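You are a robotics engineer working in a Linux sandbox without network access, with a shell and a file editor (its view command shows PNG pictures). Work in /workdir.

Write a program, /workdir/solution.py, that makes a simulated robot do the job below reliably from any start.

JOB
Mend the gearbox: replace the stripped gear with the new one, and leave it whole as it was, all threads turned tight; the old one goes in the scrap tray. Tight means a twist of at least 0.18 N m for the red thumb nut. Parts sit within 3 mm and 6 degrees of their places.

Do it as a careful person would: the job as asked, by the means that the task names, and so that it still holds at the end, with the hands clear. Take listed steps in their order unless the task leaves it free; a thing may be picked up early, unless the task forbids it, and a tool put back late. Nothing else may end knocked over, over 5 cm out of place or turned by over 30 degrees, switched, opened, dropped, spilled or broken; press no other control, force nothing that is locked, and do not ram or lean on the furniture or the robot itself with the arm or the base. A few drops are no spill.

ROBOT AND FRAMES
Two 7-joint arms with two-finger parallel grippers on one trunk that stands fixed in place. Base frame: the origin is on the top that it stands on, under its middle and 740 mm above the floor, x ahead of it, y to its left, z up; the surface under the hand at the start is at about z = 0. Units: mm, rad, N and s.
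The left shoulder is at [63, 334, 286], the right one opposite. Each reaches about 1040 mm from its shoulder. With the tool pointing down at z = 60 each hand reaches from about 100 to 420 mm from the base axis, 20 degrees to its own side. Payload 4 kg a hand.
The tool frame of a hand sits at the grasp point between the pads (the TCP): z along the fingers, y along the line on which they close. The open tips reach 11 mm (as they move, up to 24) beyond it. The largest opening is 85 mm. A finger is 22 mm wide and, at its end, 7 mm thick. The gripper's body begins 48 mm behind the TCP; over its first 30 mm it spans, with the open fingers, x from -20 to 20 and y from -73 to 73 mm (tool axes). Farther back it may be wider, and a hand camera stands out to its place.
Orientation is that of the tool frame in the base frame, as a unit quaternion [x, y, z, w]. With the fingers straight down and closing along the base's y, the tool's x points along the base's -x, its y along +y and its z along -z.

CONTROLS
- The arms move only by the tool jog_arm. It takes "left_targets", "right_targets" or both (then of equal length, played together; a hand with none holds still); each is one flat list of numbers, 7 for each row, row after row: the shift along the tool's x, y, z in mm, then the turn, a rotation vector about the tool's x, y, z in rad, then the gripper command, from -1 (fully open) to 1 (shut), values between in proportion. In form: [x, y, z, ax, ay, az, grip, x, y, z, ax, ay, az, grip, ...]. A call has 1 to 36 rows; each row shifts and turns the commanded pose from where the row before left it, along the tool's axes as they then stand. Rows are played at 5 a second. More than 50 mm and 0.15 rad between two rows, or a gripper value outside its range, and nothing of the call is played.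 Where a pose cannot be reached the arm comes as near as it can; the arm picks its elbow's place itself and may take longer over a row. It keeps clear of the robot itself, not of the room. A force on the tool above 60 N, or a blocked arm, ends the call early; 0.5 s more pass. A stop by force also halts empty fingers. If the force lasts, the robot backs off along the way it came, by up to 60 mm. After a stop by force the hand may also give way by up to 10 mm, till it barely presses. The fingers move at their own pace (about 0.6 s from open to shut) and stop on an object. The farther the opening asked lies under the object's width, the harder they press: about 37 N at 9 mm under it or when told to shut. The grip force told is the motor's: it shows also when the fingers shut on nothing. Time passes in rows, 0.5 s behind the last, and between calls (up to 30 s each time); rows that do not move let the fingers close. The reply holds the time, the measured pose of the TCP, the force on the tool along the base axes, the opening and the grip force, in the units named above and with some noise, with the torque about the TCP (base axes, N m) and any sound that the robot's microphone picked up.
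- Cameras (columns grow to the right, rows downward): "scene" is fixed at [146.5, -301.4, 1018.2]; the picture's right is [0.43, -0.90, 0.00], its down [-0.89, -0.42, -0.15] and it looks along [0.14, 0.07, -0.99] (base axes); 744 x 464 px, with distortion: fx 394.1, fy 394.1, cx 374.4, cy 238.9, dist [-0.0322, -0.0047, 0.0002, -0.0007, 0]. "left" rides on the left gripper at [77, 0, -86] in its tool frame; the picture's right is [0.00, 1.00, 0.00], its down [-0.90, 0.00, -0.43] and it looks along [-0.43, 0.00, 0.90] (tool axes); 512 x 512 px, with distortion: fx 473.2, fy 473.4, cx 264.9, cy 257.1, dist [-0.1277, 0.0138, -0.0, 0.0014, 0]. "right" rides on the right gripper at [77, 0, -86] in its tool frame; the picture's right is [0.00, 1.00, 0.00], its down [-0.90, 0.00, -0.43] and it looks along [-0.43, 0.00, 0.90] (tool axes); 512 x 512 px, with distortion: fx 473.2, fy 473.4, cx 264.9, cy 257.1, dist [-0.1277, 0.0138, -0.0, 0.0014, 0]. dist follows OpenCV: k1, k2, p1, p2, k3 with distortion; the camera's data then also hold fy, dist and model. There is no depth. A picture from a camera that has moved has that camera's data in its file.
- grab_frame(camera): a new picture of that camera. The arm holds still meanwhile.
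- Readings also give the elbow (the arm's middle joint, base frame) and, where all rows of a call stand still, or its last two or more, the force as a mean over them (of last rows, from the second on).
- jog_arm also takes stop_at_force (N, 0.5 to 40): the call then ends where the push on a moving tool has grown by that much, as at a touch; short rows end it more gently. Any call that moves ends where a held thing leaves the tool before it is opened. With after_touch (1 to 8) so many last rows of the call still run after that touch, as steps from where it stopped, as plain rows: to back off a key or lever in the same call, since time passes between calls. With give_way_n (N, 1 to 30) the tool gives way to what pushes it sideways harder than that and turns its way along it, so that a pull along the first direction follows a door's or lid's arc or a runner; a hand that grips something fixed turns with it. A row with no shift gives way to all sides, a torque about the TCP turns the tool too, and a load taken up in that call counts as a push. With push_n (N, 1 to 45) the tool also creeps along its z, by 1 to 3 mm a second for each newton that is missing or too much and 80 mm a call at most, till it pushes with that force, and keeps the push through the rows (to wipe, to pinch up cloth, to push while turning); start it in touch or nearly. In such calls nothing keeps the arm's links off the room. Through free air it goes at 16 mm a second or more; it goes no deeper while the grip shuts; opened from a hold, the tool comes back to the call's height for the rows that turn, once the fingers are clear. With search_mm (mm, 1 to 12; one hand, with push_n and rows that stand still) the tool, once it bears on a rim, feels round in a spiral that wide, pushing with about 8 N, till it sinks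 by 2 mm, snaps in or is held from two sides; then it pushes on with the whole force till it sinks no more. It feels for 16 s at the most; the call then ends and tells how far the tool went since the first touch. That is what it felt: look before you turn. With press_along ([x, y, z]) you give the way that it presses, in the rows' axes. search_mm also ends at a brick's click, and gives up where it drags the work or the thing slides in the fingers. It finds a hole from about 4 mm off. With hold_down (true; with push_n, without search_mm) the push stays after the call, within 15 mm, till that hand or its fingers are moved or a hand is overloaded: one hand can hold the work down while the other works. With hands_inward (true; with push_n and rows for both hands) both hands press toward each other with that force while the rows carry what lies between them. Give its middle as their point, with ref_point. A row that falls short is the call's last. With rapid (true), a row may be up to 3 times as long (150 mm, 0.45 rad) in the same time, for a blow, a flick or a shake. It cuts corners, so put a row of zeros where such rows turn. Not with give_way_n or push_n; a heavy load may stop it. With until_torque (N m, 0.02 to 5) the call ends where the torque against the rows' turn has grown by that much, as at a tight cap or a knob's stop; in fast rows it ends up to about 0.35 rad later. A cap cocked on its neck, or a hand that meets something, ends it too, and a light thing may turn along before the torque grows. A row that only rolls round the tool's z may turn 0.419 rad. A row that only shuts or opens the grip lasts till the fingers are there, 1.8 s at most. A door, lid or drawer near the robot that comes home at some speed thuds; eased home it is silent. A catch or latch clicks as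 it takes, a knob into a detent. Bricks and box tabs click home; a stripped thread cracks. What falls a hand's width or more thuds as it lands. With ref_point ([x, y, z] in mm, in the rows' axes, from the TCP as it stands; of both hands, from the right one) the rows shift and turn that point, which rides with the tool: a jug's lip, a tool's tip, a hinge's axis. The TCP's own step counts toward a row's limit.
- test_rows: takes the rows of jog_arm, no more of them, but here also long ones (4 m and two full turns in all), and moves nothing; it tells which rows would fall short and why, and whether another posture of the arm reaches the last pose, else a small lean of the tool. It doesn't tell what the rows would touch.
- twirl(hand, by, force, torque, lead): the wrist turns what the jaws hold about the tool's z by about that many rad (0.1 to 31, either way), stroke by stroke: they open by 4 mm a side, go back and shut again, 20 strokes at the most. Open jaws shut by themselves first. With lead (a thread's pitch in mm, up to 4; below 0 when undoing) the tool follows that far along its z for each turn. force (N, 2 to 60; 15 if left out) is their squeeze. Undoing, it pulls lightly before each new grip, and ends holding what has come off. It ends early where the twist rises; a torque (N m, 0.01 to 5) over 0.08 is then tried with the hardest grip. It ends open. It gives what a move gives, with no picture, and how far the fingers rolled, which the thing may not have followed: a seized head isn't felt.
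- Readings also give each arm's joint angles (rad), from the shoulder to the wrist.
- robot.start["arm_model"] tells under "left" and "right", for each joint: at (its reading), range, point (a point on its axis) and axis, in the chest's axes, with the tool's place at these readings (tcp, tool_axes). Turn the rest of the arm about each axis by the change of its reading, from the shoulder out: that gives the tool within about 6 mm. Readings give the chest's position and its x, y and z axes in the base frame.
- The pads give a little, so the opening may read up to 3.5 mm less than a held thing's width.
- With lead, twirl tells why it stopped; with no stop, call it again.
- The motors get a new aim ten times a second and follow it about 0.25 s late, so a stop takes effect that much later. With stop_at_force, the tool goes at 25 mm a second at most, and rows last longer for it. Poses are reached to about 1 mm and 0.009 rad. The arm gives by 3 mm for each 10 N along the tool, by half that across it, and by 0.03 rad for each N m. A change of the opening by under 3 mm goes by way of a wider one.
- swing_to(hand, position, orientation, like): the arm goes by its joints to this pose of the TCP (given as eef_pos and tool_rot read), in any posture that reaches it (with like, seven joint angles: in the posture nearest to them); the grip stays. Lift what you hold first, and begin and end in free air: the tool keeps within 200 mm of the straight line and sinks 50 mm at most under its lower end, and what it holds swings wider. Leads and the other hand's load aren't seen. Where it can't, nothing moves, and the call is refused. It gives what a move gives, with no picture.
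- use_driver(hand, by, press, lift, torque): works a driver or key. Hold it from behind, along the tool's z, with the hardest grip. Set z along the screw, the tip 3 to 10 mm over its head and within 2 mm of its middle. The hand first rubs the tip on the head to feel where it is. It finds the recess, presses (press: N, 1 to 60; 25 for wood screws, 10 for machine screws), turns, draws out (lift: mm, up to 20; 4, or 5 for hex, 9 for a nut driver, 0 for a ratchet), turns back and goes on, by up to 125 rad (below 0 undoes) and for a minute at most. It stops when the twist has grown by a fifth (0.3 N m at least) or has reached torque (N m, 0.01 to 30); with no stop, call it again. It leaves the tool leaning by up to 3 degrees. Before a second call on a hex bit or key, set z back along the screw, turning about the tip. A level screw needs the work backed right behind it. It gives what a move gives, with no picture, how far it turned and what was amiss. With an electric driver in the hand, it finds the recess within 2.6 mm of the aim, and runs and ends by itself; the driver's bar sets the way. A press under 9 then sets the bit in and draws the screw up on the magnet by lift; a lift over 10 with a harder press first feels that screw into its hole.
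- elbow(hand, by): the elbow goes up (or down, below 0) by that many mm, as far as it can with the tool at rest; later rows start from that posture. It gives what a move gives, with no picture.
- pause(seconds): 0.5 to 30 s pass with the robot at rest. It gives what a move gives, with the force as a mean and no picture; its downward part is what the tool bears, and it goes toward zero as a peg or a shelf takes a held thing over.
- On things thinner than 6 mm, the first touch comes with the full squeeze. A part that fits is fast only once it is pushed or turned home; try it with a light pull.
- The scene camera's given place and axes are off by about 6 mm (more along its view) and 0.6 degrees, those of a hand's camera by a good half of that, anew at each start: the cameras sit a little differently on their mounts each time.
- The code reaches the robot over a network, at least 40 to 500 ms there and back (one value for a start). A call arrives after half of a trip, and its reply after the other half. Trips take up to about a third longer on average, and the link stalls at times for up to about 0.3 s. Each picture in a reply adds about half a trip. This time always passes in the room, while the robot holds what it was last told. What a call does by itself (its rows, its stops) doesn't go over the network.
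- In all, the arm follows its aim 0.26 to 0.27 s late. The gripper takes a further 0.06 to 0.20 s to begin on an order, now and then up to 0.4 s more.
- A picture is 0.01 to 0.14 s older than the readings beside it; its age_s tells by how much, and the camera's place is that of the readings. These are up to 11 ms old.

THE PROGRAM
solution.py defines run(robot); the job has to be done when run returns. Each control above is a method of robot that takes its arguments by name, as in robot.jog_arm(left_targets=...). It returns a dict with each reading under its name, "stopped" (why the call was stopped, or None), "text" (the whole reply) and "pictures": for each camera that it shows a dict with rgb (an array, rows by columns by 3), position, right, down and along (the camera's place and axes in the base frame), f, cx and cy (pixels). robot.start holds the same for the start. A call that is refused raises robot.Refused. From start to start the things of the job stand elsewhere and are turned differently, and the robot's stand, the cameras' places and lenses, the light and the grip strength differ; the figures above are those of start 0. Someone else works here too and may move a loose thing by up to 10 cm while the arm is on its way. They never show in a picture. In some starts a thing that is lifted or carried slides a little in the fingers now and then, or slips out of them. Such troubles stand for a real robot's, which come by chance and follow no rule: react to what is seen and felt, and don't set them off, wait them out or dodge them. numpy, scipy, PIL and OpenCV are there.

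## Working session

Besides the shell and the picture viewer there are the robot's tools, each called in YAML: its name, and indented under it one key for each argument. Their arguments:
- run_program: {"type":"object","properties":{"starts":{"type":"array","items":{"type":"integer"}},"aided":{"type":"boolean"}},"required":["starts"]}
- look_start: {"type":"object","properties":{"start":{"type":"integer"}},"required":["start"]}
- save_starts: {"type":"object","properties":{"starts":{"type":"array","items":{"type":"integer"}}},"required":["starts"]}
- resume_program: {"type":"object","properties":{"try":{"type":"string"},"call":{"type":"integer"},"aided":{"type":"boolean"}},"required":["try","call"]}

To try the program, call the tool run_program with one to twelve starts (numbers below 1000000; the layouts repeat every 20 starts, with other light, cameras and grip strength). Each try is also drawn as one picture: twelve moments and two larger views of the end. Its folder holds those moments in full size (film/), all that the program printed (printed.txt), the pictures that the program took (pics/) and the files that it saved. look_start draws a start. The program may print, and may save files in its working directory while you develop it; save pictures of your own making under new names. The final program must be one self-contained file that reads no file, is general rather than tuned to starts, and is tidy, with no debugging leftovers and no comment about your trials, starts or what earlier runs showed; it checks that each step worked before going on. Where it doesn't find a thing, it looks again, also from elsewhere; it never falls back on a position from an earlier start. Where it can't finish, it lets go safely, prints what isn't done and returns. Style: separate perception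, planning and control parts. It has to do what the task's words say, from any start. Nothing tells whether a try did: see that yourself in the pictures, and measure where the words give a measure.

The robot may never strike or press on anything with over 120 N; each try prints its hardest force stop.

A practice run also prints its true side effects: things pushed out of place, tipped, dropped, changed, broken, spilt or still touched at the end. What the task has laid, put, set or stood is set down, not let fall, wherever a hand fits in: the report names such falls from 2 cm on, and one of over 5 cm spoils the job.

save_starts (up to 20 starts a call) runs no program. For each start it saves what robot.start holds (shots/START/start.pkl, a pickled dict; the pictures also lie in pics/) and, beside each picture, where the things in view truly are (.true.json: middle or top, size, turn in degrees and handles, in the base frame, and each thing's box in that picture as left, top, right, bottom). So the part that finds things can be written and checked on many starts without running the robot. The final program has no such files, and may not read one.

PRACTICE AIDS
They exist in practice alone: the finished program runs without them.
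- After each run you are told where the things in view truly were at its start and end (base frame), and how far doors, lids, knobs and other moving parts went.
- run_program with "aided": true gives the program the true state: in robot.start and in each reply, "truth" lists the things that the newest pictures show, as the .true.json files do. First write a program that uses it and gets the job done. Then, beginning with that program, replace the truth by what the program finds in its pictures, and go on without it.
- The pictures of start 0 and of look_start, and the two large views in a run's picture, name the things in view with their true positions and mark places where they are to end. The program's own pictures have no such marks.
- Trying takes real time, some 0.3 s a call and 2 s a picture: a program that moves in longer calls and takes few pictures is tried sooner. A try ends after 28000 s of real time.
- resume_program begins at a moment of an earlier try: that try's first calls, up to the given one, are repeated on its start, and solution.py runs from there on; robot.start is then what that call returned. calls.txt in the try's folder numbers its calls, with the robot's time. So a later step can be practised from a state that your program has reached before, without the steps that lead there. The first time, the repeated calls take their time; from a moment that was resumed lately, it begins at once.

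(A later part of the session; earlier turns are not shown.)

```bash
cd /workdir; sed -n 1,330p src/40_job.py
```

```text
class Mover:
    """Takes the hands about the bench. The first hand is the one that works on the gearbox."""

    def __init__(self, robot):
        self.hands = [Hand(robot, side) for side in ("left", "right")]
        self.bench = Bench([hand.arm for hand in self.hands])

    def ways(self, hand, options, spheres):
        """Options with a route to each. A load is kept low, even if that takes it round about."""
        kinds = [(LOW, True)] * (hand.hold is not None) + [(HIGH, False), (HIGH, True)]
        for (ceiling, roundabout), some in zip(kinds, tee(options, len(kinds))):
            for option in islice(some, 6 if ceiling == LOW else 30):
                for route in islice(routes(self.bench, hand.arm, hand.stance, option.hover, spheres, ceiling, roundabout), 2):
                    yield option, route

    def try_to_go(self, hand, options, opening=OPEN):
        """Takes the hand over the first of the options that the robot confirms. Gives that one, or None."""
        opening = None if hand.hold else opening
        hand.lift_elbow()
        for option, route in self.ways(hand, options, hand.spheres(opening)):
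            if hand.can_follow(route + [option.stance]):
                if hand.travel(route, opening):
                    return option
                raise Retry(f"the {hand.side} arm was stopped on its way: {hand.stopped}")
        return None

    def go(self, hand, options, opening=OPEN):
        option = self.try_to_go(hand, options, opening)
        if option is None:
            self.rest(hand, self.bench.box[:3, 3])
            raise Retry(f"the {hand.side} hand found no way")
        return option

    def other(self, hand):
        return self.hands[hand is self.hands[0]]

    def rest(self, hand, *busy):
        """Takes a hand high up, out of the way of the other as that works at the busy points."""
        other = self.other(hand)
        stances = resting_stances(self.bench, hand.arm, hand.stance, other.arm, [other.stance[:3], *busy])
        if len(stances) and np.linalg.norm(stances[0][:3] - hand.stance[:3]) > 50:
            with suppress(Retry) if hand.hold is None else nullcontext():
                self.try_to_go(hand, (Option(stance, 0) for stance in stances))

    def make_way(self, hand, *points):
        self.rest(self.other(hand), *points)


# ======================================================================================================
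# The job
# ======================================================================================================

class Scout:
    """Takes the cameras round to find things."""

    ROLLS = (-2.2, -1.1, 0.0, 1.1, 2.2)

    def __init__(self, robot, mover):
        self.robot, self.mover = robot, mover
        self.hands, self.bench = mover.hands, mover.bench
        self.scene_camera = Camera()

    def noted(self, view):
        self.bench.map.carve(view)
        return view

    def scene(self):
        return self.noted(View(self.robot.grab_frame(camera="scene")["pictures"]["scene"], self.scene_camera))

    def panorama(self, hand):
        """Rolls the hand round, high over the table, and looks every way."""
        azimuth, radius, _, roll, _ = hand.arm.as_polar(hand.stance)
        radius, views = np.clip(radius, 330, 420), []
        for turned in np.copysign(1, roll) * np.linspace(2.5, -2.5, 6):
            hand.move(hand.arm.polar(azimuth, radius, HIGH, turned))
            views.append(self.noted(hand.look()))
        hand.move(hand.arm.polar(azimuth, radius, HIGH))
        hand.lift_elbow()
        return views

    def views_of(self, hand, target, distance, rolls):
        """Looks at a point from as many of the rolls as the arm can reach."""
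        for roll in rolls:
            for stance in viewpoints(self.bench, hand.arm, target, distance, [roll]):
                self.mover.make_way(hand, target)
                if self.mover.try_to_go(hand, [Option(stance, 0)]):
                    yield self.noted(hand.look())

    def close_views(self, point):
        """Views of a point from several sides, from as close as the hands can come."""
        views = []
        for distance, hand in product((170, 300), self.hands):
            views += self.views_of(hand, point, distance, self.ROLLS if len(views) < 3 else ())
        return views

    def roam(self, *points):
        """Views from high up: round the points first, then of all the table that a camera can see."""
        for point in points:
            yield from islice((view for hand in self.hands for view in self.views_of(hand, point, 330, (0, -2, 2))), 3)
        for hand in self.hands:
            for point in lookouts(self.bench, hand.arm):
                yield from islice(self.views_of(hand, point, 380, (0, 2.3, -2.3)), 1)
            yield self.scene()

    def look_for(self, what, finder, views, *points):
        """What the finder makes of the views, with more views taken till it finds something."""
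        more = self.roam(*points)
        while (found := finder(views)) is None:
            views.append(next(more, None))
            if views[-1] is None:
                raise Stuck(f"the {what} was not found")
        return found

    def survey(self):
        bench, hands = self.bench, self.hands
        views = [self.scene()] + self.panorama(hands[0]) + self.panorama(hands[1])
        bench.set_box(self.look_for("gearbox", find_gearbox, views))
        tops = carried(bench.box, NUT_TOPS)
        hands.sort(key=lambda hand: np.abs(np.linalg.norm(tops[:, :2] - hand.arm.shoulder[:2], axis=1) - 500).max())
        self.mover.make_way(hands[0], tops[2])
        views.append(self.scene())
        box = self.measure_gearbox(hands[0], views)
        if box is None:
            raise Retry("the gearbox could not be measured")
        bench.set_box(box)
        self.measure_gearbox(hands[1], views)
        bench.set_tray(self.look_for("scrap tray", find_tray, views))
        self.find_new_gear(views)

    def measure_gearbox(self, hand, views):
        """Looks at the nuts from many sides, which tells how the camera sits and where the gearbox is."""
        box, first = self.bench.box, hand is self.hands[0]
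        close = list(self.views_of(hand, carried(box, (0, 0, 80)), 270, self.ROLLS))
        for turn, top in enumerate(carried(box, NUT_TOPS) if first else ()):
            close += self.views_of(hand, top, 160, (1.9, 0.6, -0.6, -1.9)[::(-1) ** turn])
        views += close
        own = [view for view in views if view.camera is hand.camera]
        box = calibrate(hand.camera, close if first else own, box, box_is_exact=not first)
        for view in own:
            self.noted(view)
        return box

    def clues(self, part, views):
        """The points at which the views may show the part, each once; those amid other things come last."""
        solids, given, doubtful = self.bench.solids(part), [], []

        def fresh(points):
            for point in points:
                if all(np.linalg.norm(point - other) > 20 for other in given):
                    given.append(point)
                    yield point

        def support(point):
            return np.sum(np.linalg.norm(np.array(doubtful) - point, axis=1) < 25)

        for view in views:
            seen = sightings(view, part.kind, solids)
            doubtful += [point for point, _ in seen]
            yield from fresh(point for point, bare in seen if bare > 0.55 or part.kind.colour in VIVID)
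        yield from islice(fresh(sorted(doubtful, key=support, reverse=True)), 4)

    def find_new_gear(self, views):
        gear = self.bench.part(NEW_GEAR)
        sharpest = sorted(views, key=lambda view: (not view.camera.calibrated, view.eye[2]))
        for point in self.clues(gear, chain(sharpest, self.roam())):
            pose = locate(self.close_views(point), NEW_GEAR, point, self.bench.solids(gear))
            if pose is not None and stands_on_table(pose):
                gear.pose, gear.place = pose, "table"
                self.bench.map.leave_out(Solid(pose, 0, NEW_GEAR.radius), 20)
                return
        raise Stuck("the new gear was not found")

    def guesses(self, part):
        """Poses at which a lost part seems to be: on its own shaft if it was near that, else wherever it
        shows. Last comes its seat, where the fingers can tell what the camera can't."""
        kind, solids, last = part.kind, self.bench.solids(part), part.pose[:3, 3] * (1, 1, 0)
        if np.linalg.norm(last[:2] - part.seat[:2, 3]) < 120:
            yield find_on_axis(self.close_views(kind.middle(part.seat)), part, solids)
        for point in self.clues(part, self.roam(last, self.bench.box[:3, 3])):
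            yield locate(self.close_views(point), kind, point, solids)
        yield part.seat

    def find(self, part):
        for pose in self.guesses(part):
            if (pose is not None and self.bench.is_vacant(part.kind.middle(pose), part)
                    and all(np.linalg.norm(pose[:3, 3] - point) > 8 for point in part.not_at)):
                part.pose, part.place = pose, "table" if stands_on_table(pose) else "astray"
                return
        part.not_at.clear()
        part.setbacks += 2
        raise Retry(f"the {part.name} was not found")

    def sight(self, hand, part, reach):
        """Measures a standing part anew; one that should be on the table or in the tray must show."""
        pose = recognise(hand.look(), part.kind, part.pose, reach, self.bench.solids(part))
        if pose is not None:
            part.pose = pose
        elif part.place in ("table", "tray"):
            part.place = "lost"
            raise Retry(f"the {part.name} is not where it was")

    def find_tray_again(self):
        self.bench.set_tray(self.look_for("scrap tray", find_tray, [], self.bench.tray[:3, 3]))


class Handler:
    """Picks parts up, sets them down and puts them in."""

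    def __init__(self, mover, scout):
        self.mover, self.scout, self.bench = mover, scout, mover.bench

    def pick_up(self, hand, part, leans):
        """Grasps a standing part, with a look from high over it and one from close by, and lifts it."""
        kind = part.kind
        option = self.mover.go(hand, grips(self.bench, hand.arm, part, part.pose, leans), kind.grip_width + JAW_PLAY)
        for reach in (14, 4) if part.place == "table" else (3,):
            self.scout.sight(hand, part, reach)
            option = nearest(grips(self.bench, hand.arm, part, part.pose, [option.stance[4]]), option)
            hand.move(at_height(option.stance, hand.stance[2]), raised(option.stance, kind.height + 15))
        on_table = part.place == "table"
        self.close_on(hand, part, option, kind.grip_width, kind.height - kind.grip_height + 6)
        seen = self.see_hold(hand) if on_table else None
        if seen is not None:
            hand.hold.pose, hand.hold.seen = seen, True
        self.lift(hand, option.hover)

    def close_on(self, hand, part, option, width, above):
        hand.align(raised(option.stance, above))
        arrived = hand.feel_to(option.stance, 5)
        if arrived:
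            hand.set_opening(0)
        if not arrived or not 0.9 * width - 1.5 < hand.width < width + 2.5:
            part.not_at += [part.pose[:3, 3]] if part.place == "astray" else []
            part.place = "seat" if part.place == "seat" else "lost"
            hand.set_opening(width + JAW_PLAY)
            hand.move(option.hover)
            raise Retry(f"the fingers did not get hold of the {part.name}")
        hand.hold = Hold(part, np.linalg.inv(hand.pose) @ part.pose, width, option.stance[4])
        hand.hold.pose[1, 3] = 0
        part.place, part.not_at = "hand", []

    @staticmethod
    def lift(hand, stance):
        if not hand.feel_to(stance, 14):
            raise Retry(f"the {hand.hold.part.name} did not come up: {hand.stopped}")

    @staticmethod
    def see_hold(hand):
        """The load's pose in the tool frame as the camera shows it, or None."""
        view, kind = hand.look(), hand.hold.part.kind
        pose = measure(view, kind, hand.load_pose, 4, least=0.45 if kind is COVER else 0.62)
        return None if pose is None else np.linalg.inv(hand.pose) @ pose

    def check_hold(self, hand):
        """Makes sure that the load has not slid in the fingers."""
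        hold, seen = hand.hold, self.see_hold(hand)
        if seen is not None:
            change = np.linalg.inv(hold.pose) @ seen
            turned = abs(yaw_of(change)) if hold.part.kind is COVER else 0
            if hold.seen and hold.part.setbacks < 3 and (np.linalg.norm(change[:3, 3]) > 1.2 or turned > 0.035):
                raise Retry(f"the {hold.part.name} slid in the fingers")
            hold.pose = seen

    @staticmethod
    def let_go(hand, place, rise_to):
        hold, pose = hand.hold, hand.load_pose
        part, hand.hold = hold.part, None
        floors = {"table": 0, "tray": TRAY_FLOOR, "seat": part.seat[2, 3]}
        if place in floors and tilt_of(pose) < STANDING:
            part.pose, part.place = upright(*pose[:2, 3], floors[place], yaw_of(pose)), place
        else:
            part.pose, part.place = pose, "lost"
        hand.set_opening(hold.width + JAW_PLAY)
        hand.move(raised(hand.stance, 10), at_height(hand.stance, max(rise_to, hand.stance[2] + 10)))

    def set_down(self, hand, option, place):
        """Lowers the load from over its spot till it touches, lets go, and sees that it stands there."""
        part = hand.hold.part
        hand.move(raised(option.stance, 45 if place == "tray" else 35))
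        if hand.feel_to(raised(option.stance, 5), 4):
            hand.feel_to(raised(option.stance, -7), 2.5, step=0.7)
        if hand.stance[2] > option.stance[2] + 11:
            if place == "table":
                self.bench.strays.append(Solid(upright(*hand.load_pose[:2, 3]), TRAVEL_FLOOR, part.kind.radius))
            hand.move(option.hover)
            raise Retry(f"something is in the way of the {part.name}")
        self.let_go(hand, place, option.hover[2])
        if part.place != "lost":
            self.scout.sight(hand, part, 8)

    def park(self, hand, lean, arms=(), accept=None):
        """Sets the load down on free table that is handy for this and any further arms."""
        options = parkings(self.bench, [hand.arm, *arms], hand.hold, lean, accept)
        self.set_down(hand, self.mover.go(hand, options), "table")

    def go_to_tray(self, hand):
        self.mover.make_way(hand, self.bench.tray[:3, 3])
        return self.mover.go(hand, (option for spot in tray_spots(self.bench.tray) for option in
                                    settings(self.bench, hand.arm, hand.hold, hand.hold.lean, spot)[:4]))

    def scrap(self, hand):
        """Lays the load in the tray; before and after, it sees that the tray is still there."""
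        part, option = hand.hold.part, self.go_to_tray(hand)
        if not shows_tray(hand.look(), self.bench.tray):
            self.scout.find_tray_again()
            option = self.go_to_tray(hand)
        self.set_down(hand, option, "tray")
        if not shows_tray(hand.look(), self.bench.tray):
            self.scout.find_tray_again()
            if Solid(self.bench.tray, 0, half=(TRAY[0] / 2, TRAY[1] / 2)).flat_distance(part.pose[:3, 3]) > -25:
                part.place = "lost"

    def put_aside(self, hand):
        """Frees a hand after a step went wrong: parks what it still holds, if that comes away."""
        lowest = carried(hand.load_pose, hand.hold.part.kind.rims(12))[:, 2].min()
        clear = raised(hand.stance, max(STUD_TOP + 14 - lowest, 1))
        if hand.holding and (hand.feel_to(clear, 20) or not hand.stopped):
            self.park(hand, hand.hold.lean)
        else:
            self.let_go(hand, "lost", clear[2] + 20)

    def turn_over(self, part):
        """Turns a fallen part towards upright, by picking it up with one lean and setting it down with another."""
        ways = [(hand, side_grips(self.bench, hand.arm, part)) for hand in self.mover.hands]
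        for hand, options in sorted((way for way in ways if way[1]), key=lambda way: way[1][0].cost):
            self.mover.make_way(hand, part.pose[:3, 3])
            width = 2 * part.kind.radius
            option = self.mover.try_to_go(hand, options, width + JAW_PLAY)
```

```bash
cd /workdir; sed -n 330,600p src/40_job.py
```

```text
            option = self.mover.try_to_go(hand, options, width + JAW_PLAY)
            if option is not None:
                self.close_on(hand, part, option, width, part.kind.reach + 18)
                self.lift(hand, option.hover)
                return self.park(hand, option.turn_to)
        part.not_at.append(part.pose[:3, 3])
        part.place = "lost"
        raise Retry(f"no hand can take hold of the fallen {part.name}")

    def insert(self, hand):
        """Lines the load up with its shaft or studs, lowers it onto its seat, and coaxes it where it catches."""
        hold, part = hand.hold, hand.hold.part
        option = self.mover.go(hand, placings(self.bench, hand.arm, hold))
        self.check_hold(hand)
        option = nearest(placings(self.bench, hand.arm, hold), option)
        hand.align(raised(option.hover, -11))
        for attempt in range(4):
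            hand.feel_to(at_height(hand.stance, option.stance[2] - 3), 6, step=1.5)
            hand.settle()
            pose = hand.load_pose
            aside, short = np.linalg.norm(pose[:2, 3] - part.seat[:2, 3]), pose[2, 3] - part.seat[2, 3]
            if aside > 6 or short < 1.5 or attempt == 3:
                break
            if attempt == 1 and part.kind is not COVER:
                hand.press([hand.stance] * 2, 8, search_mm=4)
            else:
                hand.press(jiggle(hand.arm, hold, upright(*pose[:3, 3], yaw_of(pose))), 4)
        if aside > 6 or short >= 1.5:
            raise Retry(f"the {part.name} stopped {short:.1f} mm short of its seat")
        self.let_go(hand, "seat", option.hover[2])
        self.scout.sight(hand, part, 3)


class Threader:
    """Undoes and tightens the thumb nuts, in strokes of the wrist."""

    TIGHT, ENOUGH = 0.29, 0.21      # N m: the twist aimed at, and the least that does if the fingers slip

    def __init__(self, handler):
        self.handler, self.mover, self.bench = handler, handler.mover, handler.bench

    def approach(self, hand, nut, lean):
        """Takes the hand over the stud. Gives that option, and the span of headings that the robot confirms."""
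        span = turning_span(self.bench, hand.arm, nut, lean)
        options = [Option(nut_stance(nut, heading, lean, nut.turned), 36) for heading in span.mean() + np.array([0, 0.3, -0.3])]
        option = self.mover.go(hand, options, NUT.grip_width + JAW_PLAY)
        middle, ends = option.stance[3], []
        for end in span:
            for share in (1, 0.85, 0.7, 0.55, 0.4, 0.2, 0):
                headings = [middle, *arc(middle, middle + (end - middle) * share, lean)]
                path = [nut_stance(nut, heading, lean, THREAD) for heading in headings]
                if hand.can_follow(path) and hand.can_follow([raised(stance, option.rise) for stance in path]):
                    break
            ends.append(middle + (end - middle) * (1 if share == 1 else 0.9 * share))
        if ends[1] - ends[0] < 0.5:
            raise Retry("the hand has no room to turn the nut")
        return option, ends

    @staticmethod
    def regrip(hand, heading):
        nut, lean, gap = hand.hold.part, hand.hold.lean, NUT.grip_width + JAW_PLAY
        back = [nut_stance(nut, step, lean, nut.turned) for step in arc(hand.stance[3], heading, lean)]
        if not hand.play([(hand.stance, gap)] + hand.steps(back, gap) + [(back[-1], 0)]):
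            raise Retry(f"the fingers did not get hold of the nut: {hand.stopped}")

    @staticmethod
    def turn(hand, end, **options):
        """Turns the held nut along its thread to this heading."""
        nut, lean, start = hand.hold.part, hand.hold.lean, hand.stance[3]
        hand.move(*[nut_stance(nut, heading, lean, nut.turned + heading - start) for heading in arc(start, end, lean)], **options)
        nut.turned += hand.stance[3] - start

    @staticmethod
    def is_attached(hand):
        """Tries the held nut with a light pull."""
        start = hand.stance
        attached = not hand.feel_to(raised(start, 7), 4, step=1.0)
        if attached:
            hand.move(start)
        return attached

    def unscrew(self, hand, nut):
        nut.turned = (nut.pose[2, 3] - nut.seat[2, 3]) / PITCH * TURN
        option, (low, high) = self.approach(hand, nut, nut_lean(self.bench, hand.arm, nut))
        self.handler.close_on(hand, nut, option, NUT.grip_width, NUT.height)
        while nut.turned < THREAD - 8 or self.is_attached(hand):
            if nut.turned > 2.5 * THREAD:
                raise Retry("the nut does not come off")
            self.regrip(hand, low)
            self.turn(hand, high)
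        self.handler.lift(hand, at_height(hand.stance, option.hover[2]))

    def start_thread(self, hand, low, high):
        """Sets the held nut on its stud and turns it under a light push till a pull shows that it has taken."""
        hold = hand.hold

        def carrying(heading, height):
            return stance_with(hold.pose[:3, 3], (*hold.part.seat[:2, 3], height), heading, hold.lean)

        hand.align(carrying(high, STUD_TOP + 8))
        if hand.feel_to(carrying(high, STUD_TOP - 6), 3, step=0.7):
            raise Retry("the nut did not meet its stud")
        height = hand.load_pose[2, 3] - 1.5
        for _ in range(int(2.5 * TURN / (high - low)) + 1):
            headings = np.linspace(high, low, int((high - low) / 0.135) + 2)
            hand.move(carrying(high, height))
            hand.move(*[carrying(heading, height - (high - heading) / TURN * PITCH) for heading in headings[1:]], until_torque=0.15)
            hold.part.turned = THREAD - (high - hand.stance[3])
            hand.move(raised(hand.stance, 1.5))
            if self.is_attached(hand):
                return
            hand.move(*[carrying(heading, STUD_TOP + 5) for heading in headings[::-1]])
        raise Retry("the nut did not take the thread")

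    def tighten(self, hand, low, high):
        """Turns on in small steps till the twist is high enough. Gives the most that was felt."""
        start, most = min((low + high) / 2 + 0.5, high), 0.0
        self.regrip(hand, start)
        for heading in np.arange(start, max(start - 1.0, low), -0.05)[1:]:
            self.turn(hand, heading)
            most = max(most, hand.twist(hand.hold.part.seat[:3, 3]))
            if most >= self.TIGHT:
                break
        return most

    def screw_on(self, hand):
        nut, lean = hand.hold.part, hand.hold.lean
        nut.turned = 0.0
        option, (low, high) = self.approach(hand, nut, lean)
        hand.move(*[raised(nut_stance(nut, heading, lean), option.rise) for heading in arc(hand.stance[3], high, lean)])
        self.handler.check_hold(hand)
        self.start_thread(hand, low, high)
        twists = [0.0]
        while twists[-1] < self.TIGHT and sum(twist >= self.ENOUGH for twist in twists) < 2:
            if nut.turned < -THREAD:
                raise Retry("the nut does not get tight")
            if twists[-1] < 0.1:
                self.regrip(hand, high)
                self.turn(hand, low, until_torque=0.12)
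            if hand.stopped or twists[-1] >= 0.1 or nut.turned < -TURN:
                twists.append(self.tighten(hand, low, high))
        if nut.turned > 1.5 * TURN:
            raise Retry("the nut got tight before it reached the cover")
        self.handler.let_go(hand, "seat", option.hover[2])


class Job:
    """The order of the work, and what to do next for a part after whatever has happened to it."""

    MOST_SETBACKS = 10

    def __init__(self, robot):
        self.mover = Mover(robot)
        self.hands, self.bench = self.mover.hands, self.mover.bench
        self.scout = Scout(robot, self.mover)
        self.handler = Handler(self.mover, self.scout)
        self.threader = Threader(self.handler)
        self.steps_left = None

    def transfer(self, part, goal):
        """Moves a standing part to its goal; or to the table, for a new grip, if no one grip serves both ends."""
        bench, main = self.bench, self.hands[0]
        if part.kind is NUT and part.on_axis:
            self.mover.make_way(main, part.pose[:3, 3])
            self.threader.unscrew(main, part)
            return self.handler.park(main, main.hold.lean)
        takers = {hand: leans_for(bench, hand.arm, part, part.pose) for hand in self.hands[:1 if part.on_axis else 2]}
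        givers = {hand: leans_at_goal(bench, hand.arm, part, goal) for hand in self.hands[:1 if goal == "seat" else 2]}
        direct = {hand: takers[hand] & givers[hand] for hand in takers if hand in givers}
        hand, leans = next((way for way in chain(direct.items(), takers.items()) if way[1]), (None, None))
        giver = next((giver for giver in givers if givers[giver]), None)
        if hand is None or giver is None:
            part.not_at.append(part.pose[:3, 3])
            part.place = "seat" if part.place == "seat" else "lost"
            raise Retry(f"no hand can bring the {part.name} to the {goal}")
        self.mover.make_way(hand, part.pose[:3, 3], bench.box[:3, 3] if hand is main else part.pose[:3, 3])
        self.handler.pick_up(hand, part, sorted(leans))
        if goal == "table":
            self.handler.park(hand, hand.hold.lean, [] if hand is main else [main.arm])
        elif not direct.get(hand):
            self.handler.park(hand, hand.hold.lean, [giver.arm],
                              lambda spot: leans_for(bench, giver.arm, part, spot) & givers[giver])
        elif goal == "tray":
            self.handler.scrap(hand)
        elif part.kind is NUT:
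            self.threader.screw_on(hand)
        else:
            self.handler.insert(hand)

    def advance(self, part, goal):
        if part.place == "hand":
            self.handler.put_aside(next(hand for hand in self.hands if hand.hold))
        elif part.place == "lost":
            self.scout.find(part)
        elif tilt_of(part.pose) > STANDING:
            self.handler.turn_over(part)
        else:
            self.transfer(part, "table" if part.place == "astray" else goal)

    def bring(self, part, goal):
        part.setbacks = 0
        for _ in range(4 * self.MOST_SETBACKS):
            try:
                self.advance(part, goal)
            except Retry as trouble:
                print(f"Trying again: {trouble}.")
                part.setbacks += 1
            if part.place == goal:
                return
            if part.setbacks > self.MOST_SETBACKS:
                break
        raise Stuck(f"the {part.name} could not be brought to the {goal}")

    def survey(self):
        for _ in range(3):
            try:
                return self.scout.survey()
            except Retry as trouble:
                print(f"Trying again: {trouble}.")
        raise Stuck("the bench could not be surveyed")

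    def mend(self):
        self.survey()
        part = self.bench.part
        nuts = [nut for nut in self.bench.parts if nut.kind is NUT]
        off = nuts + [part(kind) for kind in (COVER, LONG_SLEEVE, SHORT_SLEEVE, ORANGE_GEAR, GREEN_GEAR)]
        on = [part(kind) for kind in (NEW_GEAR, GREEN_GEAR, ORANGE_GEAR, LONG_SLEEVE, SHORT_SLEEVE, COVER)] + nuts
        self.steps_left = [(item, "table") for item in off] + [(part(OLD_GEAR), "tray")] + [(item, "seat") for item in on]
        while self.steps_left:
            self.bring(*self.steps_left[0])
            self.steps_left.pop(0)

    def withdraw(self):
        """Sets down whatever a hand still holds, and takes both hands up and away."""
        for hand in self.hands:
            for _ in range(3):
                with suppress(Retry):
                    if hand.hold:
                        self.handler.put_aside(hand)
            with suppress(Retry):
                if hand.hold:
                    hand.feel_to(at_height(hand.stance, 0), 3, step=2.0)
                    self.handler.let_go(hand, "lost", hand.stance[2] + 80)
                self.mover.rest(hand)

    def report(self):
        if self.steps_left is None:
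            print("Not done: the gearbox was left untouched.")
        elif self.steps_left:
            print("Not done: " + ", ".join(f"{part.name} to the {goal}" for part, goal in self.steps_left) + ".")
        else:
            print("Done: the new gear is in, the nuts are tight, and the stripped gear is in the scrap tray.")


def run(robot):
    job = Job(robot)
    try:
        job.mend()
    except Exception as trouble:
        print(f"Giving up: {trouble!r}.")
    job.withdraw()
    job.report()
```

```bash
cd /workdir; cat src/10_views.py src/11_fit.py
```

```text
# ======================================================================================================
# Perception
# ======================================================================================================

class Camera:
    """What is learnt about a camera: how it really sits on its mount, and its colour cast."""

    TABLE_TINT = np.array([-0.20, 0.0, 0.17])

    def __init__(self, on_tool=None):
        self.on_tool = on_tool      # where a hand's camera is said to sit in the tool frame
        self.mount = np.eye(4)      # and where it sits, from there
        self.calibrated = False
        self.casts = []

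    def gains(self, rgb):
        """The factors that take out of a picture the cast that the blue table shows."""
        coarse = np.log(cv2.blur(rgb, (5, 5))[::4, ::4] + 1.0)
        tint = coarse - coarse[..., 1:2]
        table = (np.abs(tint - self.TABLE_TINT).max(axis=2) < 0.12) & (coarse[..., 1] > np.log(40))
        if table.mean() > 0.2:
            self.casts.append(np.median(tint[table], axis=0) - self.TABLE_TINT)
        cast = np.median(self.casts, axis=0) if self.casts else np.zeros(3)
        return np.exp(-cast).astype(np.float32)


def camera_pose(picture):
    """Where a picture is said to be taken from."""
    axes = np.column_stack([picture["right"], picture["down"], picture["along"]])
    return rigid(picture["position"], Rotation.from_matrix(axes).as_rotvec())


class View:
    """A picture with the place that it was taken from. A hand's camera is placed by the readings of
    its tool, so that what it measures is in the same frame as the hand's moves."""

    def __init__(self, picture, camera, tool=None, opening=None):
        self.camera, self.tool, self.opening = camera, tool, opening
        self.rgb, self.gains = picture["rgb"], camera.gains(picture["rgb"])
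        self.given = camera_pose(picture) if tool is None else tool @ camera.on_tool
        self.matrix = np.array([[picture["f"], 0, picture["cx"]], [0, picture["fy"], picture["cy"]], [0, 0, 1]])
        self.distortion = np.array(picture["dist"], float)
        self.size = np.array(self.rgb.shape[1::-1])
        self._masks = {}

    @property
    def image(self):
        return self.rgb * self.gains

    @property
    def pose(self):
        return self.given @ self.camera.mount

    @property
    def eye(self):
        return self.pose[:3, 3]

    @lru_cache(maxsize=2)
    def slopes(self):
        """How the logarithm of each colour changes from column to column, and from row to row."""
        levels = np.log(cv2.GaussianBlur(self.image, (0, 0), 0.8) + 20)
        free = ~self.mask("fingers")[..., None]
        return cv2.Sobel(levels, -1, 1, 0, scale=1 / 8) * free, cv2.Sobel(levels, -1, 0, 1, scale=1 / 8) * free

    def project(self, points, pose=None):
        """The pixels of points; those well out of view come out far outside the picture."""
        pose = self.pose if pose is None else pose
        local = (np.asarray(points, float) - pose[:3, 3]) @ pose[:3, :3]
        depth = np.maximum(local[..., 2], 1.0)
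        x, y = local[..., 0] / depth, local[..., 1] / depth
        k1, k2, p1, p2, k3 = self.distortion
        r2 = x * x + y * y
        near = np.minimum(r2, 1.6)
        radial = 1 + near * (k1 + near * (k2 + near * k3))
        pixels = np.stack([x * radial + 2 * p1 * x * y + p2 * (r2 + 2 * x * x),
                           y * radial + 2 * p2 * x * y + p1 * (r2 + 2 * y * y)], axis=-1)
        pixels = pixels * self.matrix.diagonal()[:2] + self.matrix[:2, 2]
        return np.where(((local[..., 2] > 1) & (r2 < 4))[..., None], pixels, -1e4)

    def on_plane(self, pixels, z):
        """The points at height z that the pixels show."""
        flat = cv2.undistortPoints(np.reshape(pixels, (-1, 1, 2)).astype(float), self.matrix, self.distortion)[:, 0]
        rays = np.column_stack([flat, np.ones(len(flat))]) @ self.pose[:3, :3].T
        return self.eye + rays * ((z - self.eye[2]) / np.minimum(rays[:, 2], -1e-3))[:, None]

    def scale_at(self, point):
        """Pixels to the mm."""
        return self.matrix[0, 0] / max((np.asarray(point) - self.eye) @ self.pose[:3, 2], 1.0)

    def inside(self, pixels, border=0):
        return np.all((pixels >= border) & (pixels <= self.size - 1 - border), axis=-1)

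    def at(self, mask, points):
        """A mask's values at points of the room; False out of view."""
        pixels = self.project(points)
        inside = self.inside(pixels)
        columns, rows = np.moveaxis(np.where(inside[..., None], pixels, 0).round().astype(int), -1, 0)
        return inside & mask[rows, columns].astype(bool)

    def drawn(self, *bodies):
        """The mask of convex bodies, each given by points."""
        mask = np.zeros(self.rgb.shape[:2], np.uint8)
        for points in bodies:
            pixels = self.project(points)
            pixels = pixels[pixels[:, 0] > -1e4]
            if len(pixels) > 2:
                cv2.fillConvexPoly(mask, cv2.convexHull((pixels * 16).round().astype(np.int32)), 1, shift=4)
        return mask.astype(bool)

    def mask(self, name):
        """The pixels of a colour that the fingers don't cover; or those that they do."""
        if name not in self._masks:
            if name != "fingers":
                self._masks[name] = colour_mask(self.image, name) & ~self.mask("fingers")
            else:
                bodies = [] if self.tool is None else finger_bodies(self.opening, 0.3 if self.camera.calibrated else 4)
                self._masks[name] = self.drawn(*(carried(self.tool, body) for body in bodies))
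        return self._masks[name]

    def blobs(self, colour, least=12, besides=()):
        """The patches of a colour that the solids don't account for, each as the pixels of its outline."""
        known = self.drawn(*(solid.corners() for solid in besides)).astype(np.uint8)
        square = np.ones((3, 3), np.uint8)
        mask = (self.mask(colour) & (cv2.dilate(known, square, iterations=2) == 0)).astype(np.uint8)
        mask = cv2.morphologyEx(cv2.morphologyEx(mask, cv2.MORPH_CLOSE, square), cv2.MORPH_OPEN, square)
        outlines, _ = cv2.findContours(mask, cv2.RETR_EXTERNAL, cv2.CHAIN_APPROX_NONE)
        return [outline[:, 0].astype(np.float32) for outline in outlines if cv2.contourArea(outline) >= least]


def colour_mask(image, colour):
    smooth = cv2.GaussianBlur(image, (0, 0), 1.5 if colour == "table" else 0.8)
    red, green, blue = np.moveaxis(np.log(smooth + 4), 2, 0)
    redness, yellowness, level = red - green, green - blue, smooth.max(axis=2)
    warmth = redness + yellowness
    if colour == "table":
        return (warmth < -0.16) & (warmth > -0.62) & (np.abs(yellowness - redness - 0.03) < 0.12) & (level > 38)
    if colour == "red":
        return (redness > 0.3 + np.maximum(2 * yellowness, -0.1)) & (level > 22)
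    if colour == "orange":
        return (redness > 0.4 + 0.15 * np.maximum(yellowness, 0)) & (yellowness > 0.3 * redness - 0.1) & (level > 30)
    if colour == "yellow":
        return (redness > 0.1) & (redness < 0.55) & (yellowness > 0.55) & (level > 40)
    if colour == "brass":
        return (redness > -0.1) & (redness < 0.4 + 0.15 * yellowness) & (yellowness > 0.2 + 0.4 * redness) & (level > 14)
    if colour == "green":
        return (yellowness - redness > 0.4) & (redness < -0.15) & (level > 14)
    if colour == "pale":
        return (warmth > -0.14) & (warmth < 0.36) & (np.abs(yellowness - redness) < 0.15) & (level > 0.8 * np.median(level) + 25 * (warmth > 0.12))
    if colour == "black":
        return (level < 0.5 * np.median(level)) & (np.abs(warmth) < 0.6) & (np.abs(yellowness - redness) < 0.3)
    raise ValueError(colour)


class Outline:
    """Edges of a part in its own frame, as short arcs: points and outward normals, each arcs x 5 x 3.
    Arcs with the same ring number belong to one edge, which blur may show a little wider or narrower."""

    ALONG = np.linspace(0.1, 0.9, 5)

    def __init__(self, points, normals, rings):
        self.points, self.normals, self.rings = points, normals, rings

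    @classmethod
    def circle(cls, radius, z, arcs=12, middle=(0, 0)):
        angles = (np.arange(arcs)[:, None] + cls.ALONG) * TURN / arcs
        normals = np.dstack([direction(angles), np.zeros_like(angles)])
        return cls(radius * normals + [*middle, z], normals, np.zeros(arcs, int))

    @classmethod
    def lines(cls, starts, ends, z):
        """Straight arcs between points given as complex numbers; the part lies on their left."""
        points = starts[:, None] + (ends - starts)[:, None] * cls.ALONG
        normals = (-1j * (ends - starts) / np.abs(ends - starts))[:, None] + 0 * points
        return cls(np.dstack([points.real, points.imag, np.full(points.shape, z)]),
                   np.dstack([normals.real, normals.imag, np.zeros(points.shape)]), np.zeros(len(starts), int))

    @classmethod
    def flanks(cls, teeth, phase, root, tip, z):
        """The flanks of teeth; root and tip are radius + 1j * half the tooth's width there."""
        turns = np.exp(1j * TURN * (np.arange(teeth) + phase) / teeth)
        return cls.lines(np.outer([np.conj(root), tip], turns).ravel(), np.outer([np.conj(tip), root], turns).ravel(), z)

    def __add__(self, other):
        return Outline(np.vstack([self.points, other.points]), np.vstack([self.normals, other.normals]),
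                       np.append(self.rings, other.rings + self.rings.max(initial=-1) + 1))

    def __getitem__(self, chosen):
        return Outline(self.points[chosen], self.normals[chosen], self.rings[chosen])

    def __len__(self):
        return len(self.rings)

    def shown(self, view, pose, solids=()):
        """The arcs that are in the picture and not behind the fingers or the solids."""
        points = carried(pose, self.points)
        seen = (view.inside(view.project(points), 4) & ~view.at(view.mask("fingers"), points)).all(axis=1)
        rays = view.eye - points[:, 2]
        rays = points[:, 2] + np.geomspace(2, 70, 16)[:, None, None] * rays / np.linalg.norm(rays, axis=1, keepdims=True)
        for solid in solids:
            seen &= solid.distance(rays).min(axis=0) > 0
        return self[seen]

    def pixels(self, view, pose):
        """Where the points show, their normals in the picture, and the pixels to the mm along those."""
        points, normals = carried(pose, self.points), self.normals @ pose[:3, :3].T
        pixels = view.project(points)
        along = view.project(points + 0.1 * np.cross(pose[:3, 2], normals)) - pixels
        across = np.stack([-along[..., 1], along[..., 0]], axis=-1)
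        across /= np.linalg.norm(across, axis=-1, keepdims=True) + 1e-9
        scale = 10 * np.sum((view.project(points + 0.1 * normals) - pixels) * across, axis=-1)
        return pixels, across * np.sign(scale)[..., None], np.abs(scale)


def outlines_of(kind):
    """The edges that tell where a part stands, and those that only tell how it is turned."""
    circle, (radius, _, top) = Outline.circle, kind.tiers[-1]
    if kind is NUT:
        return circle(3.2, top) + circle(4.75, top), None
    if kind is COVER:
        corners = np.array([-1 - 1j, 1 - 1j, 1 + 1j, -1 + 1j, -1 - 1j])
        corners = corners.real * PLATE[0] / 2 - KNOB + 1j * corners.imag * PLATE[1] / 2
        sides = [np.linspace(start, end, int(abs(end - start) / 12))[1:-1] for start, end in zip(corners, corners[1:])]
        sheet = [Outline.lines(side[:-1], side[1:], PLATE[2]) for side in sides]
        return circle(10.6, top - 0.9, 16) + circle(10.6, 11.5, 16) + circle(8, 5.4), sum(sheet[1:], sheet[0])
    if not kind.teeth:
        return circle(7.3, top) + circle(5.1, top) + circle(7.4, 0), None
    wheel = Outline.flanks(kind.teeth, 0.5, kind.radius - 4 + 2.15j, kind.radius - 0.4 + 0.9j, kind.tiers[0][2])
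    if not kind.pinion:
        return wheel + circle(6.2, top), None
    return wheel + circle(4.3, top), Outline.flanks(PINION_TEETH, 0, 9.8 + 1.25j, 12.5 + 0.3j, top)


def edge_contrast(view, pixels, normals):
    """How strongly the colour steps across each arc, for any number of sets of arcs."""
    flat = pixels.reshape(-1, pixels.shape[-3] * 5, 2).astype(np.float32)
    slopes = [cv2.remap(slope, flat[..., 0], flat[..., 1], cv2.INTER_LINEAR).reshape(*pixels.shape[:-1], 3)
              for slope in view.slopes()]
    return np.linalg.norm((slopes[0] * normals[..., :1] + slopes[1] * normals[..., 1:]).mean(axis=-2), axis=-1)


def search_outline(view, outline, pose, reach, turns=(0,), strong=0.15):
    """The pose, shifted by up to reach and turned by one of the turns, at which the outline lies best on edges."""
    step = max(0.5, 1 / view.scale_at(pose[:3, 3]))
    span = step * np.arange(-(reach // step), reach // step + 1)
    shifts = np.stack(np.meshgrid(span, span), axis=-1).reshape(-1, 2)
    shifts = shifts[np.linalg.norm(shifts, axis=1) <= reach] @ pose[:3, :2].T
    best, most = pose, -1
    for turn in turns:
        turned = pose @ upright(0, 0, 0, turn)
        points, normals = carried(turned, outline.points), outline.pixels(view, turned)[1]
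        for some in np.array_split(shifts, len(shifts) // 200 + 1):
            scores = np.tanh(edge_contrast(view, view.project(points + some[:, None, None]), normals) / strong).sum(axis=1)
            if scores.max() > most:
                best, most = rigid(some[np.argmax(scores)]) @ turned, scores.max()
    return best


def fit_outline(view, outline, pose, faint=0.02):
    """Shifts and turns the pose a little, so that the outline lies on the view's edges.
    Gives that pose and, for each arc, whether it then does."""
    spreads, widenings = np.array([2, 2, 0.05]), np.full(outline.rings.max() + 1, 0.2)
    values = np.zeros(3 + len(widenings))

    def pose_at(values):
        return pose @ upright(values[0], values[1], 0, values[2])

    for window in (3.0, 2.0, 1.5):
        pixels, normals, scale = outline.pixels(view, pose_at(values))
        scale = scale.mean(axis=1)
        offsets = np.linspace(-window, window, 25)[:, None] + values[3:][outline.rings] * scale
        contrast = edge_contrast(view, pixels + offsets[..., None, None] * normals, normals)
        peaks = (contrast[1:-1] > contrast[:-2]) & (contrast[1:-1] >= contrast[2:]) & (contrast[1:-1] > faint)
        appeal = peaks * contrast[1:-1] * np.hanning(31)[4:-4, None]
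        seen, found = offsets[np.argmax(appeal, axis=0) + 1, np.arange(len(outline))], peaks.any(axis=0)

        def errors(values):
            moved = view.project(carried(pose_at(values), outline.points)) - pixels
            misses = np.sum(moved * normals, axis=-1).mean(axis=1) + values[3:][outline.rings] * scale - seen
            return np.concatenate([misses * found, 0.3 * values[:3] / spreads, 0.8 * values[3:] / widenings])

        fit = least_squares(errors, values, loss="cauchy", f_scale=0.6, max_nfev=15, x_scale=[*spreads, *widenings])
        values = fit.x
    return pose_at(values), found & (np.abs(fit.fun[:len(outline)]) < 0.8)


def measure(view, kind, pose, reach, solids=(), swing=0.15, least=0.62):
    """The pose of a standing part within reach of the given pose, or None if less than the least share of its
    edges shows. The solids may hide some. A gear may be turned any way, a cover by up to swing."""
    body, detail = outlines_of(kind)

    def shown(outline, pose):
        return outline.shown(view, pose, [*solids, *kind.solids(pose)[:len(kind.tiers)]])

    def fitted(outline, pose, **options):
        arcs = shown(outline, pose)
        pose, on_edge = fit_outline(view, arcs, pose, **options) if len(arcs) > 5 else (None, [0])
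        return pose if np.mean(on_edge) >= least else None

    arcs = shown(body, pose)
    if len(arcs) < 6:
        return None
    turns = np.arange(-4, 5) * TURN / 9 / kind.teeth if kind.teeth else (0,)
    found = fitted(body, search_outline(view, arcs, pose, reach, turns))
    if found is None:
        return None
    pose = found if kind.teeth else pose @ upright(*(np.linalg.inv(pose) @ found)[:2, 3])
    if kind.pinion:
        count = kind.teeth // np.gcd(kind.teeth, PINION_TEETH)
        return search_outline(view, detail, pose, 0, (np.arange(count) - count // 2) * TURN / kind.teeth)
    if kind is COVER and swing:
        turned = search_outline(view, detail, pose, 0, np.arange(-swing, swing, 0.008), strong=0.04)
        turned = search_outline(view, detail, turned, 1.5, np.arange(-0.04, 0.041, 0.004), strong=0.04)
        turned = fitted(detail, turned, faint=0.006)
        return None if turned is None else pose @ upright(0, 0, 0, yaw_of(turned) - yaw_of(pose))
    return pose


def recognise(view, kind, pose, reach, solids=(), swing=0.15):
    """As measure, but the part's widest face must also show its colour; steel has none of its own."""
    pose = measure(view, kind, pose, reach, solids, swing)
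    if pose is None or kind is LONG_SLEEVE:
        return pose
    face = Outline.circle(0.75 * kind.radius + 0.6, max(kind.tiers)[2], 24)
    face = face.shown(view, pose, [*solids, *kind.solids(pose)[:len(kind.tiers)]])
    return pose if len(face) and view.at(view.mask(kind.colour), carried(pose, face.points)).mean() > 0.5 else None
```

```bash
cd /workdir; cat src/12_survey.py src/13_search.py
```

```text
def pose_through(model, seen):
    """The upright pose that brings the model's points nearest to the seen ones."""
    model, seen = (np.asarray(points)[:, 0] + 1j * np.asarray(points)[:, 1] for points in (model, seen))
    yaw = np.angle(np.vdot(model - model.mean(), seen - seen.mean()))
    origin = seen.mean() - model.mean() * np.exp(1j * yaw)
    return upright(origin.real, origin.imag, 0, yaw)


def footprints(view, colour, z, least=12):
    """The patches of a colour, laid on the plane at height z: middle, sides and yaw of the box round each."""
    for outline in view.blobs(colour, least):
        if view.inside(outline, 2).all():
            middle, sides, degrees = cv2.minAreaRect(view.on_plane(outline, z)[:, :2].astype(np.float32))
            turn = TURN / 4 * (sides[1] > sides[0])
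            yield np.array(middle), sorted(sides, reverse=True), np.radians(degrees) + turn


def find_gearbox(views):
    """The gearbox's rough pose, from red patches that stand as its three nuts do; or None."""
    spots = np.array([middle for view in views for middle, sides, _ in footprints(view, "red", NUT_TOPS[0, 2] - 4)
                      if sides[1] > 17 and sides[0] < 48]).reshape(-1, 2)
    best, most = None, 0
    span = np.linalg.norm(STUDS[2] - STUDS[0])
    for first, second in permutations(spots, 2):
        if abs(np.linalg.norm(first - second) - span) > 14:
            continue
        pose = pose_through(STUDS[[0, 2]], [first, second])
        near = np.linalg.norm(carried(pose, NUT_TOPS)[:, None, :2] - spots, axis=2) < 15
        if near.any(axis=1).all() and near.sum() > most:
            studs, found = np.nonzero(near)
            best, most = pose_through(STUDS[studs], spots[found]), near.sum()
    return best


def find_tray(views):
    """The tray's pose, from the pictures that show all of its rim; or None."""
    found = [(middle, yaw, view.scale_at((*middle, 0))) for view in views
             for middle, sides, yaw in footprints(view, "yellow", TRAY[2], 300)
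             if abs(sides[0] - TRAY[0]) < 16 and abs(sides[1] - TRAY[1]) < 16]
    if not found:
        return None
    middle, yaw, _ = max(found, key=lambda sighting: sighting[2])
    return upright(*middle, 0, yaw)


def nut_top(view, seat, reach):
    """The pixel of the middle of the top of a nut that stands within reach of the seat; or None."""
    if len(Outline.circle(10, NUT.height).shown(view, seat)) < 12:
        return None
    pose = recognise(view, NUT, seat, reach)
    return None if pose is None else view.project(carried(pose, (0, 0, NUT.height)))


def calibrate(camera, views, box, box_is_exact):
    """Finds how the camera sits on its mount, and the gearbox's exact pose, from views of the nuts.
    Gives that pose, or None if the views don't settle it."""
    trust = np.full(4, 10.0) if box_is_exact else np.array([0, 0, 2.0, 0])
    expected = np.array([*box[:3, 3], yaw_of(box) * 100])
    for reach in (14, 2):
        seen = [(view, i, nut_top(view, box @ upright(*stud, NUT_SEAT), reach))
                for view in views for i, stud in enumerate(STUDS)]
        seen = [(view, i, pixel) for view, i, pixel in seen if pixel is not None]
        if len(seen) < (6 if box_is_exact else 10) or len({i for _, i, _ in seen}) < 3:
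            break

        def errors(p):
            mount, tops = rigid(p[:3], p[3:6] / 500), carried(upright(*p[6:9], p[9] / 100), NUT_TOPS)
            misses = [view.project(tops[i], view.given @ mount) - pixel for view, i, pixel in seen]
            return np.concatenate([*misses, p[:6] / 10, (p[6:] - expected) * trust])

        fit = least_squares(errors, [*np.zeros(6), *expected], loss="soft_l1", f_scale=0.5)
        camera.mount, box = rigid(fit.x[:3], fit.x[3:6] / 500), upright(*fit.x[6:9], fit.x[9] / 100)
    else:
        camera.calibrated = np.median(np.abs(fit.fun[:2 * len(seen)])) < 0.8
    if not camera.calibrated:
        camera.mount = np.eye(4)
    return box if camera.calibrated else None


class TableMap:
    """How high things may stand: whatever a picture shows bare table behind is empty, and so is all above it."""

    CELL, TOP = 8.0, 288.0
    CORNER, SHAPE = np.array([-280.0, -1120.0]), (145, 280)

    def __init__(self):
        self.cells = self.CORNER + self.CELL * np.moveaxis(np.indices(self.SHAPE), 0, -1)
        self.height = np.full(self.SHAPE, self.TOP)
        self._known = {}

    def carve(self, view):
        doubt = 5 if view.camera.calibrated else 13
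        bare = cv2.erode(view.mask("table").astype(np.uint8), cv2.getStructuringElement(cv2.MORPH_ELLIPSE, (doubt, doubt)))
        for z in np.arange(0, self.TOP, 2 * self.CELL):
            open_question = self.height > z
            cells = self.cells[open_question]
            empty = view.at(bare, np.column_stack([cells, np.full(len(cells), z)]))
            if empty.any():
                self.height[open_question] = np.where(empty, z, self.height[open_question])
                self._known = {}

    def leave_out(self, solid, margin):
        """Forgets a thing that is modelled by itself."""
        self.height[solid.flat_distance(self.cells) < margin] = 0
        self._known = {}

    def _cells_to(self, height):
        """For each cell, how many cells away the nearest thing is that may be higher than this."""
        if height not in self._known:
            self._known[height] = distance_transform_edt(np.pad(self.height <= height, 1))[1:-1, 1:-1].astype(np.float32)
        return self._known[height]

    def _sample(self, grid, points):
        index = (points - np.append(self.CORNER, 0)[:points.shape[-1]]) / self.CELL
        return map_coordinates(grid, np.moveaxis(index, -1, 0), order=1, mode="nearest")

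    def room_around(self, points, height):
        """How far points of the table are from the nearest thing that may be higher than this."""
        return (self._sample(self._cells_to(height), points[..., :2]) - 0.5) * self.CELL

    def to_wall(self, points):
        """How far points are from the table's edges ahead of the robot, where a wall may stand."""
        if "wall" not in self._known:
            bare = cv2.morphologyEx((self.height == 0).astype(np.uint8), cv2.MORPH_OPEN, np.ones((7, 7), np.uint8))
            _, labels, stats, _ = cv2.connectedComponentsWithStats(bare, connectivity=4)
            table = self.cells[labels == 1 + np.argmax(stats[1:, cv2.CC_STAT_AREA])]
            ways = direction(np.radians(cv2.minAreaRect(table.astype(np.float32))[2]) + np.arange(4) * TURN / 4)
            ways = ways[ways[:, 0] > 0.5].T
            self._known["wall"] = ((table @ ways).max(axis=0) - self.cells @ ways).min(axis=-1)
        return self._sample(self._known["wall"], points[..., :2])

    def distance(self, points):
        """How far points of the room are from the nearest thing."""
        if "space" not in self._known:
            layers = np.arange(self.TOP / self.CELL + 15, dtype=np.float32)
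            space = np.full((*self.SHAPE, len(layers)), np.inf, np.float32)
            for top in np.unique(self.height[self.height > 0]):
                over = np.maximum(layers + 1 - int(top / self.CELL), 0)
                np.minimum(space, np.hypot(self._cells_to(top - 1)[..., None], over), out=space)
            self._known["space"] = space
        return (self._sample(self._known["space"], points) - 0.5) * self.CELL


def patches(view, kind, solids):
    """The patches that have a part's colour and size and that the solids don't account for.
    Gives each as its pixels, with the point where the part's middle would be if it lay on the table."""
    alike = [solid for solid in solids if solid.colour == kind.colour]
    for outline in view.blobs(kind.colour, besides=alike):
        middle, radius = cv2.minEnclosingCircle(view.on_plane(outline, kind.height / 2)[:, :2].astype(np.float32))
        if 0.5 * kind.radius < radius < 1.5 * kind.reach + 3:
            yield outline, np.array([*middle, kind.height / 2])


def sightings(view, kind, solids):
    """Points where the view may show a part of this kind, among bare table and known things.
    Gives each with the share of its surroundings that is bare table."""
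    known = view.mask("table") | view.drawn(*(solid.corners() for solid in solids))
    round_about = Outline.circle(kind.reach + 8, 0).points
    return [(point, view.at(view.mask("table"), point + round_about).mean())
            for _, point in patches(view, kind, solids) if view.at(known, point + round_about).mean() > 0.6]


def agreed(views, kind, pose, reach, solids, swing=0.15):
    """The most poses of a standing part, one from each view, that agree; none unless two do."""
    poses = [recognise(view, kind, pose, reach, solids, swing) for view in views]
    poses = [pose for pose in poses if pose is not None]
    limit = 1.5 if all(view.camera.calibrated for view in views) else 12
    groups = [[other for other in poses if np.linalg.norm((other - pose)[:3, 3]) < limit] for pose in poses]
    return max((group for group in groups if len(group) > 1), key=len, default=[])


def find_on_axis(views, part, solids):
    """The pose of a part that stands, at any height, on its own shaft or studs; or None."""
    heights = np.arange(part.seat[2, 3], STUD_TOP + 4 if part.kind in (NUT, COVER) else SHAFT_TOP + 2, 1.5)
    groups = [agreed(views, part.kind, upright(*part.seat[:2, 3], z, yaw_of(part.seat)), 2, solids) for z in heights]
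    groups = [group for group in groups if group]
    if not groups:
        return None
    return min(groups, key=lambda group: np.std(group, axis=0)[:2, 3].sum() - len(group))[0]


def fit_silhouettes(views, kind, point, solids):
    """The pose, in any attitude, of a part near the point, from the convex hulls of its patches; or None."""
    ways, rims = direction(np.arange(24) * TURN / 24).T, kind.rims(24) - kind.height / 2 * UP
    seen = []
    for view in views:
        near = [(np.linalg.norm(middle - point), outline) for outline, middle in patches(view, kind, solids)]
        distance, outline = min(near, key=lambda item: item[0], default=(np.inf, None))
        if distance < 45 + kind.reach:
            seen.append((view, (outline @ ways).max(axis=0) + 0.5))
    if len(seen) < 2:
        return None

    def pose_at(values, attitude):
        return rigid(values[:3]) @ attitude @ rigid(rotvec=(*values[3:] / 20, 0))

    def errors(values, attitude):
        points = carried(pose_at(values, attitude), rims)
        spare = np.concatenate([((view.project(points) @ ways).max(axis=0) - hull) / view.scale_at(values[:3])
                                for view, hull in seen])
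        lowest = points[:, 2].min()
        return np.append(spare * np.where(spare > 0, 0.7, 1), [3 * min(lowest, 0), 4 * np.tanh(lowest / 2)])

    attitudes = [rigid(), rigid(rotvec=(np.pi, 0, 0))]
    attitudes += [upright(0, 0, 0, yaw) @ rigid(rotvec=(0, np.pi / 2, 0)) for yaw in np.arange(6) * TURN / 6]
    fits = [(least_squares(errors, [*point, 0, 0], loss="soft_l1", f_scale=0.5, max_nfev=30, args=(start,)), start)
            for start in attitudes[:1 if kind is COVER else None]]
    fit, attitude = min(fits, key=lambda item: item[0].cost)
    pose = pose_at(fit.x, attitude)
    if kind.reversible and tilt_of(pose) > np.pi / 2:
        pose = pose @ rigid(rotvec=(np.pi, 0, 0))
    return pose @ upright(0, 0, -kind.height / 2) if np.median(np.abs(fit.fun)) < 1.0 else None


def locate(views, kind, point, solids):
    """The pose of a part near the point, however it lies; or None if the views show none."""
    rough = fit_silhouettes(views, kind, point, solids)
    if rough is not None and kind is NUT and tilt_of(rough) > np.pi / 3:
        return rough
    x, y, z = (point if rough is None else kind.middle(rough)) - kind.height / 2 * UP
    for height in (0, z) if z > 4 else (0,):
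        poses = agreed(views, kind, upright(x, y, height), 14 if rough is None else 8, solids, swing=np.pi)
        if poses:
            return upright(*np.mean(poses, axis=0)[:2, 3], height, yaw_of(poses[0]))
    if rough is not None and (kind is COVER or tilt_of(rough) < STANDING):
        return upright(x, y, max(z, 0.5))
    return rough


def shows_tray(view, tray):
    """Whether the view bears out that the tray still stands at this pose."""
    edge = np.array([point for t in np.linspace(-1, 1, 9) for point in ((t, -1), (t, 1), (-1, t), (1, t))])
    half = np.array(TRAY[:2]) / 2
    inner, outer = (carried(tray, np.column_stack([edge * (half + grown), np.full(len(edge), z)]))
                    for grown, z in ((-10, TRAY[2]), (28, TRAY[2])))
    amiss = view.at(view.mask("table"), inner).sum() + view.at(view.mask("yellow"), outer).sum()
    return amiss < 3 and view.at(view.mask("yellow"), inner).sum() > 3
```

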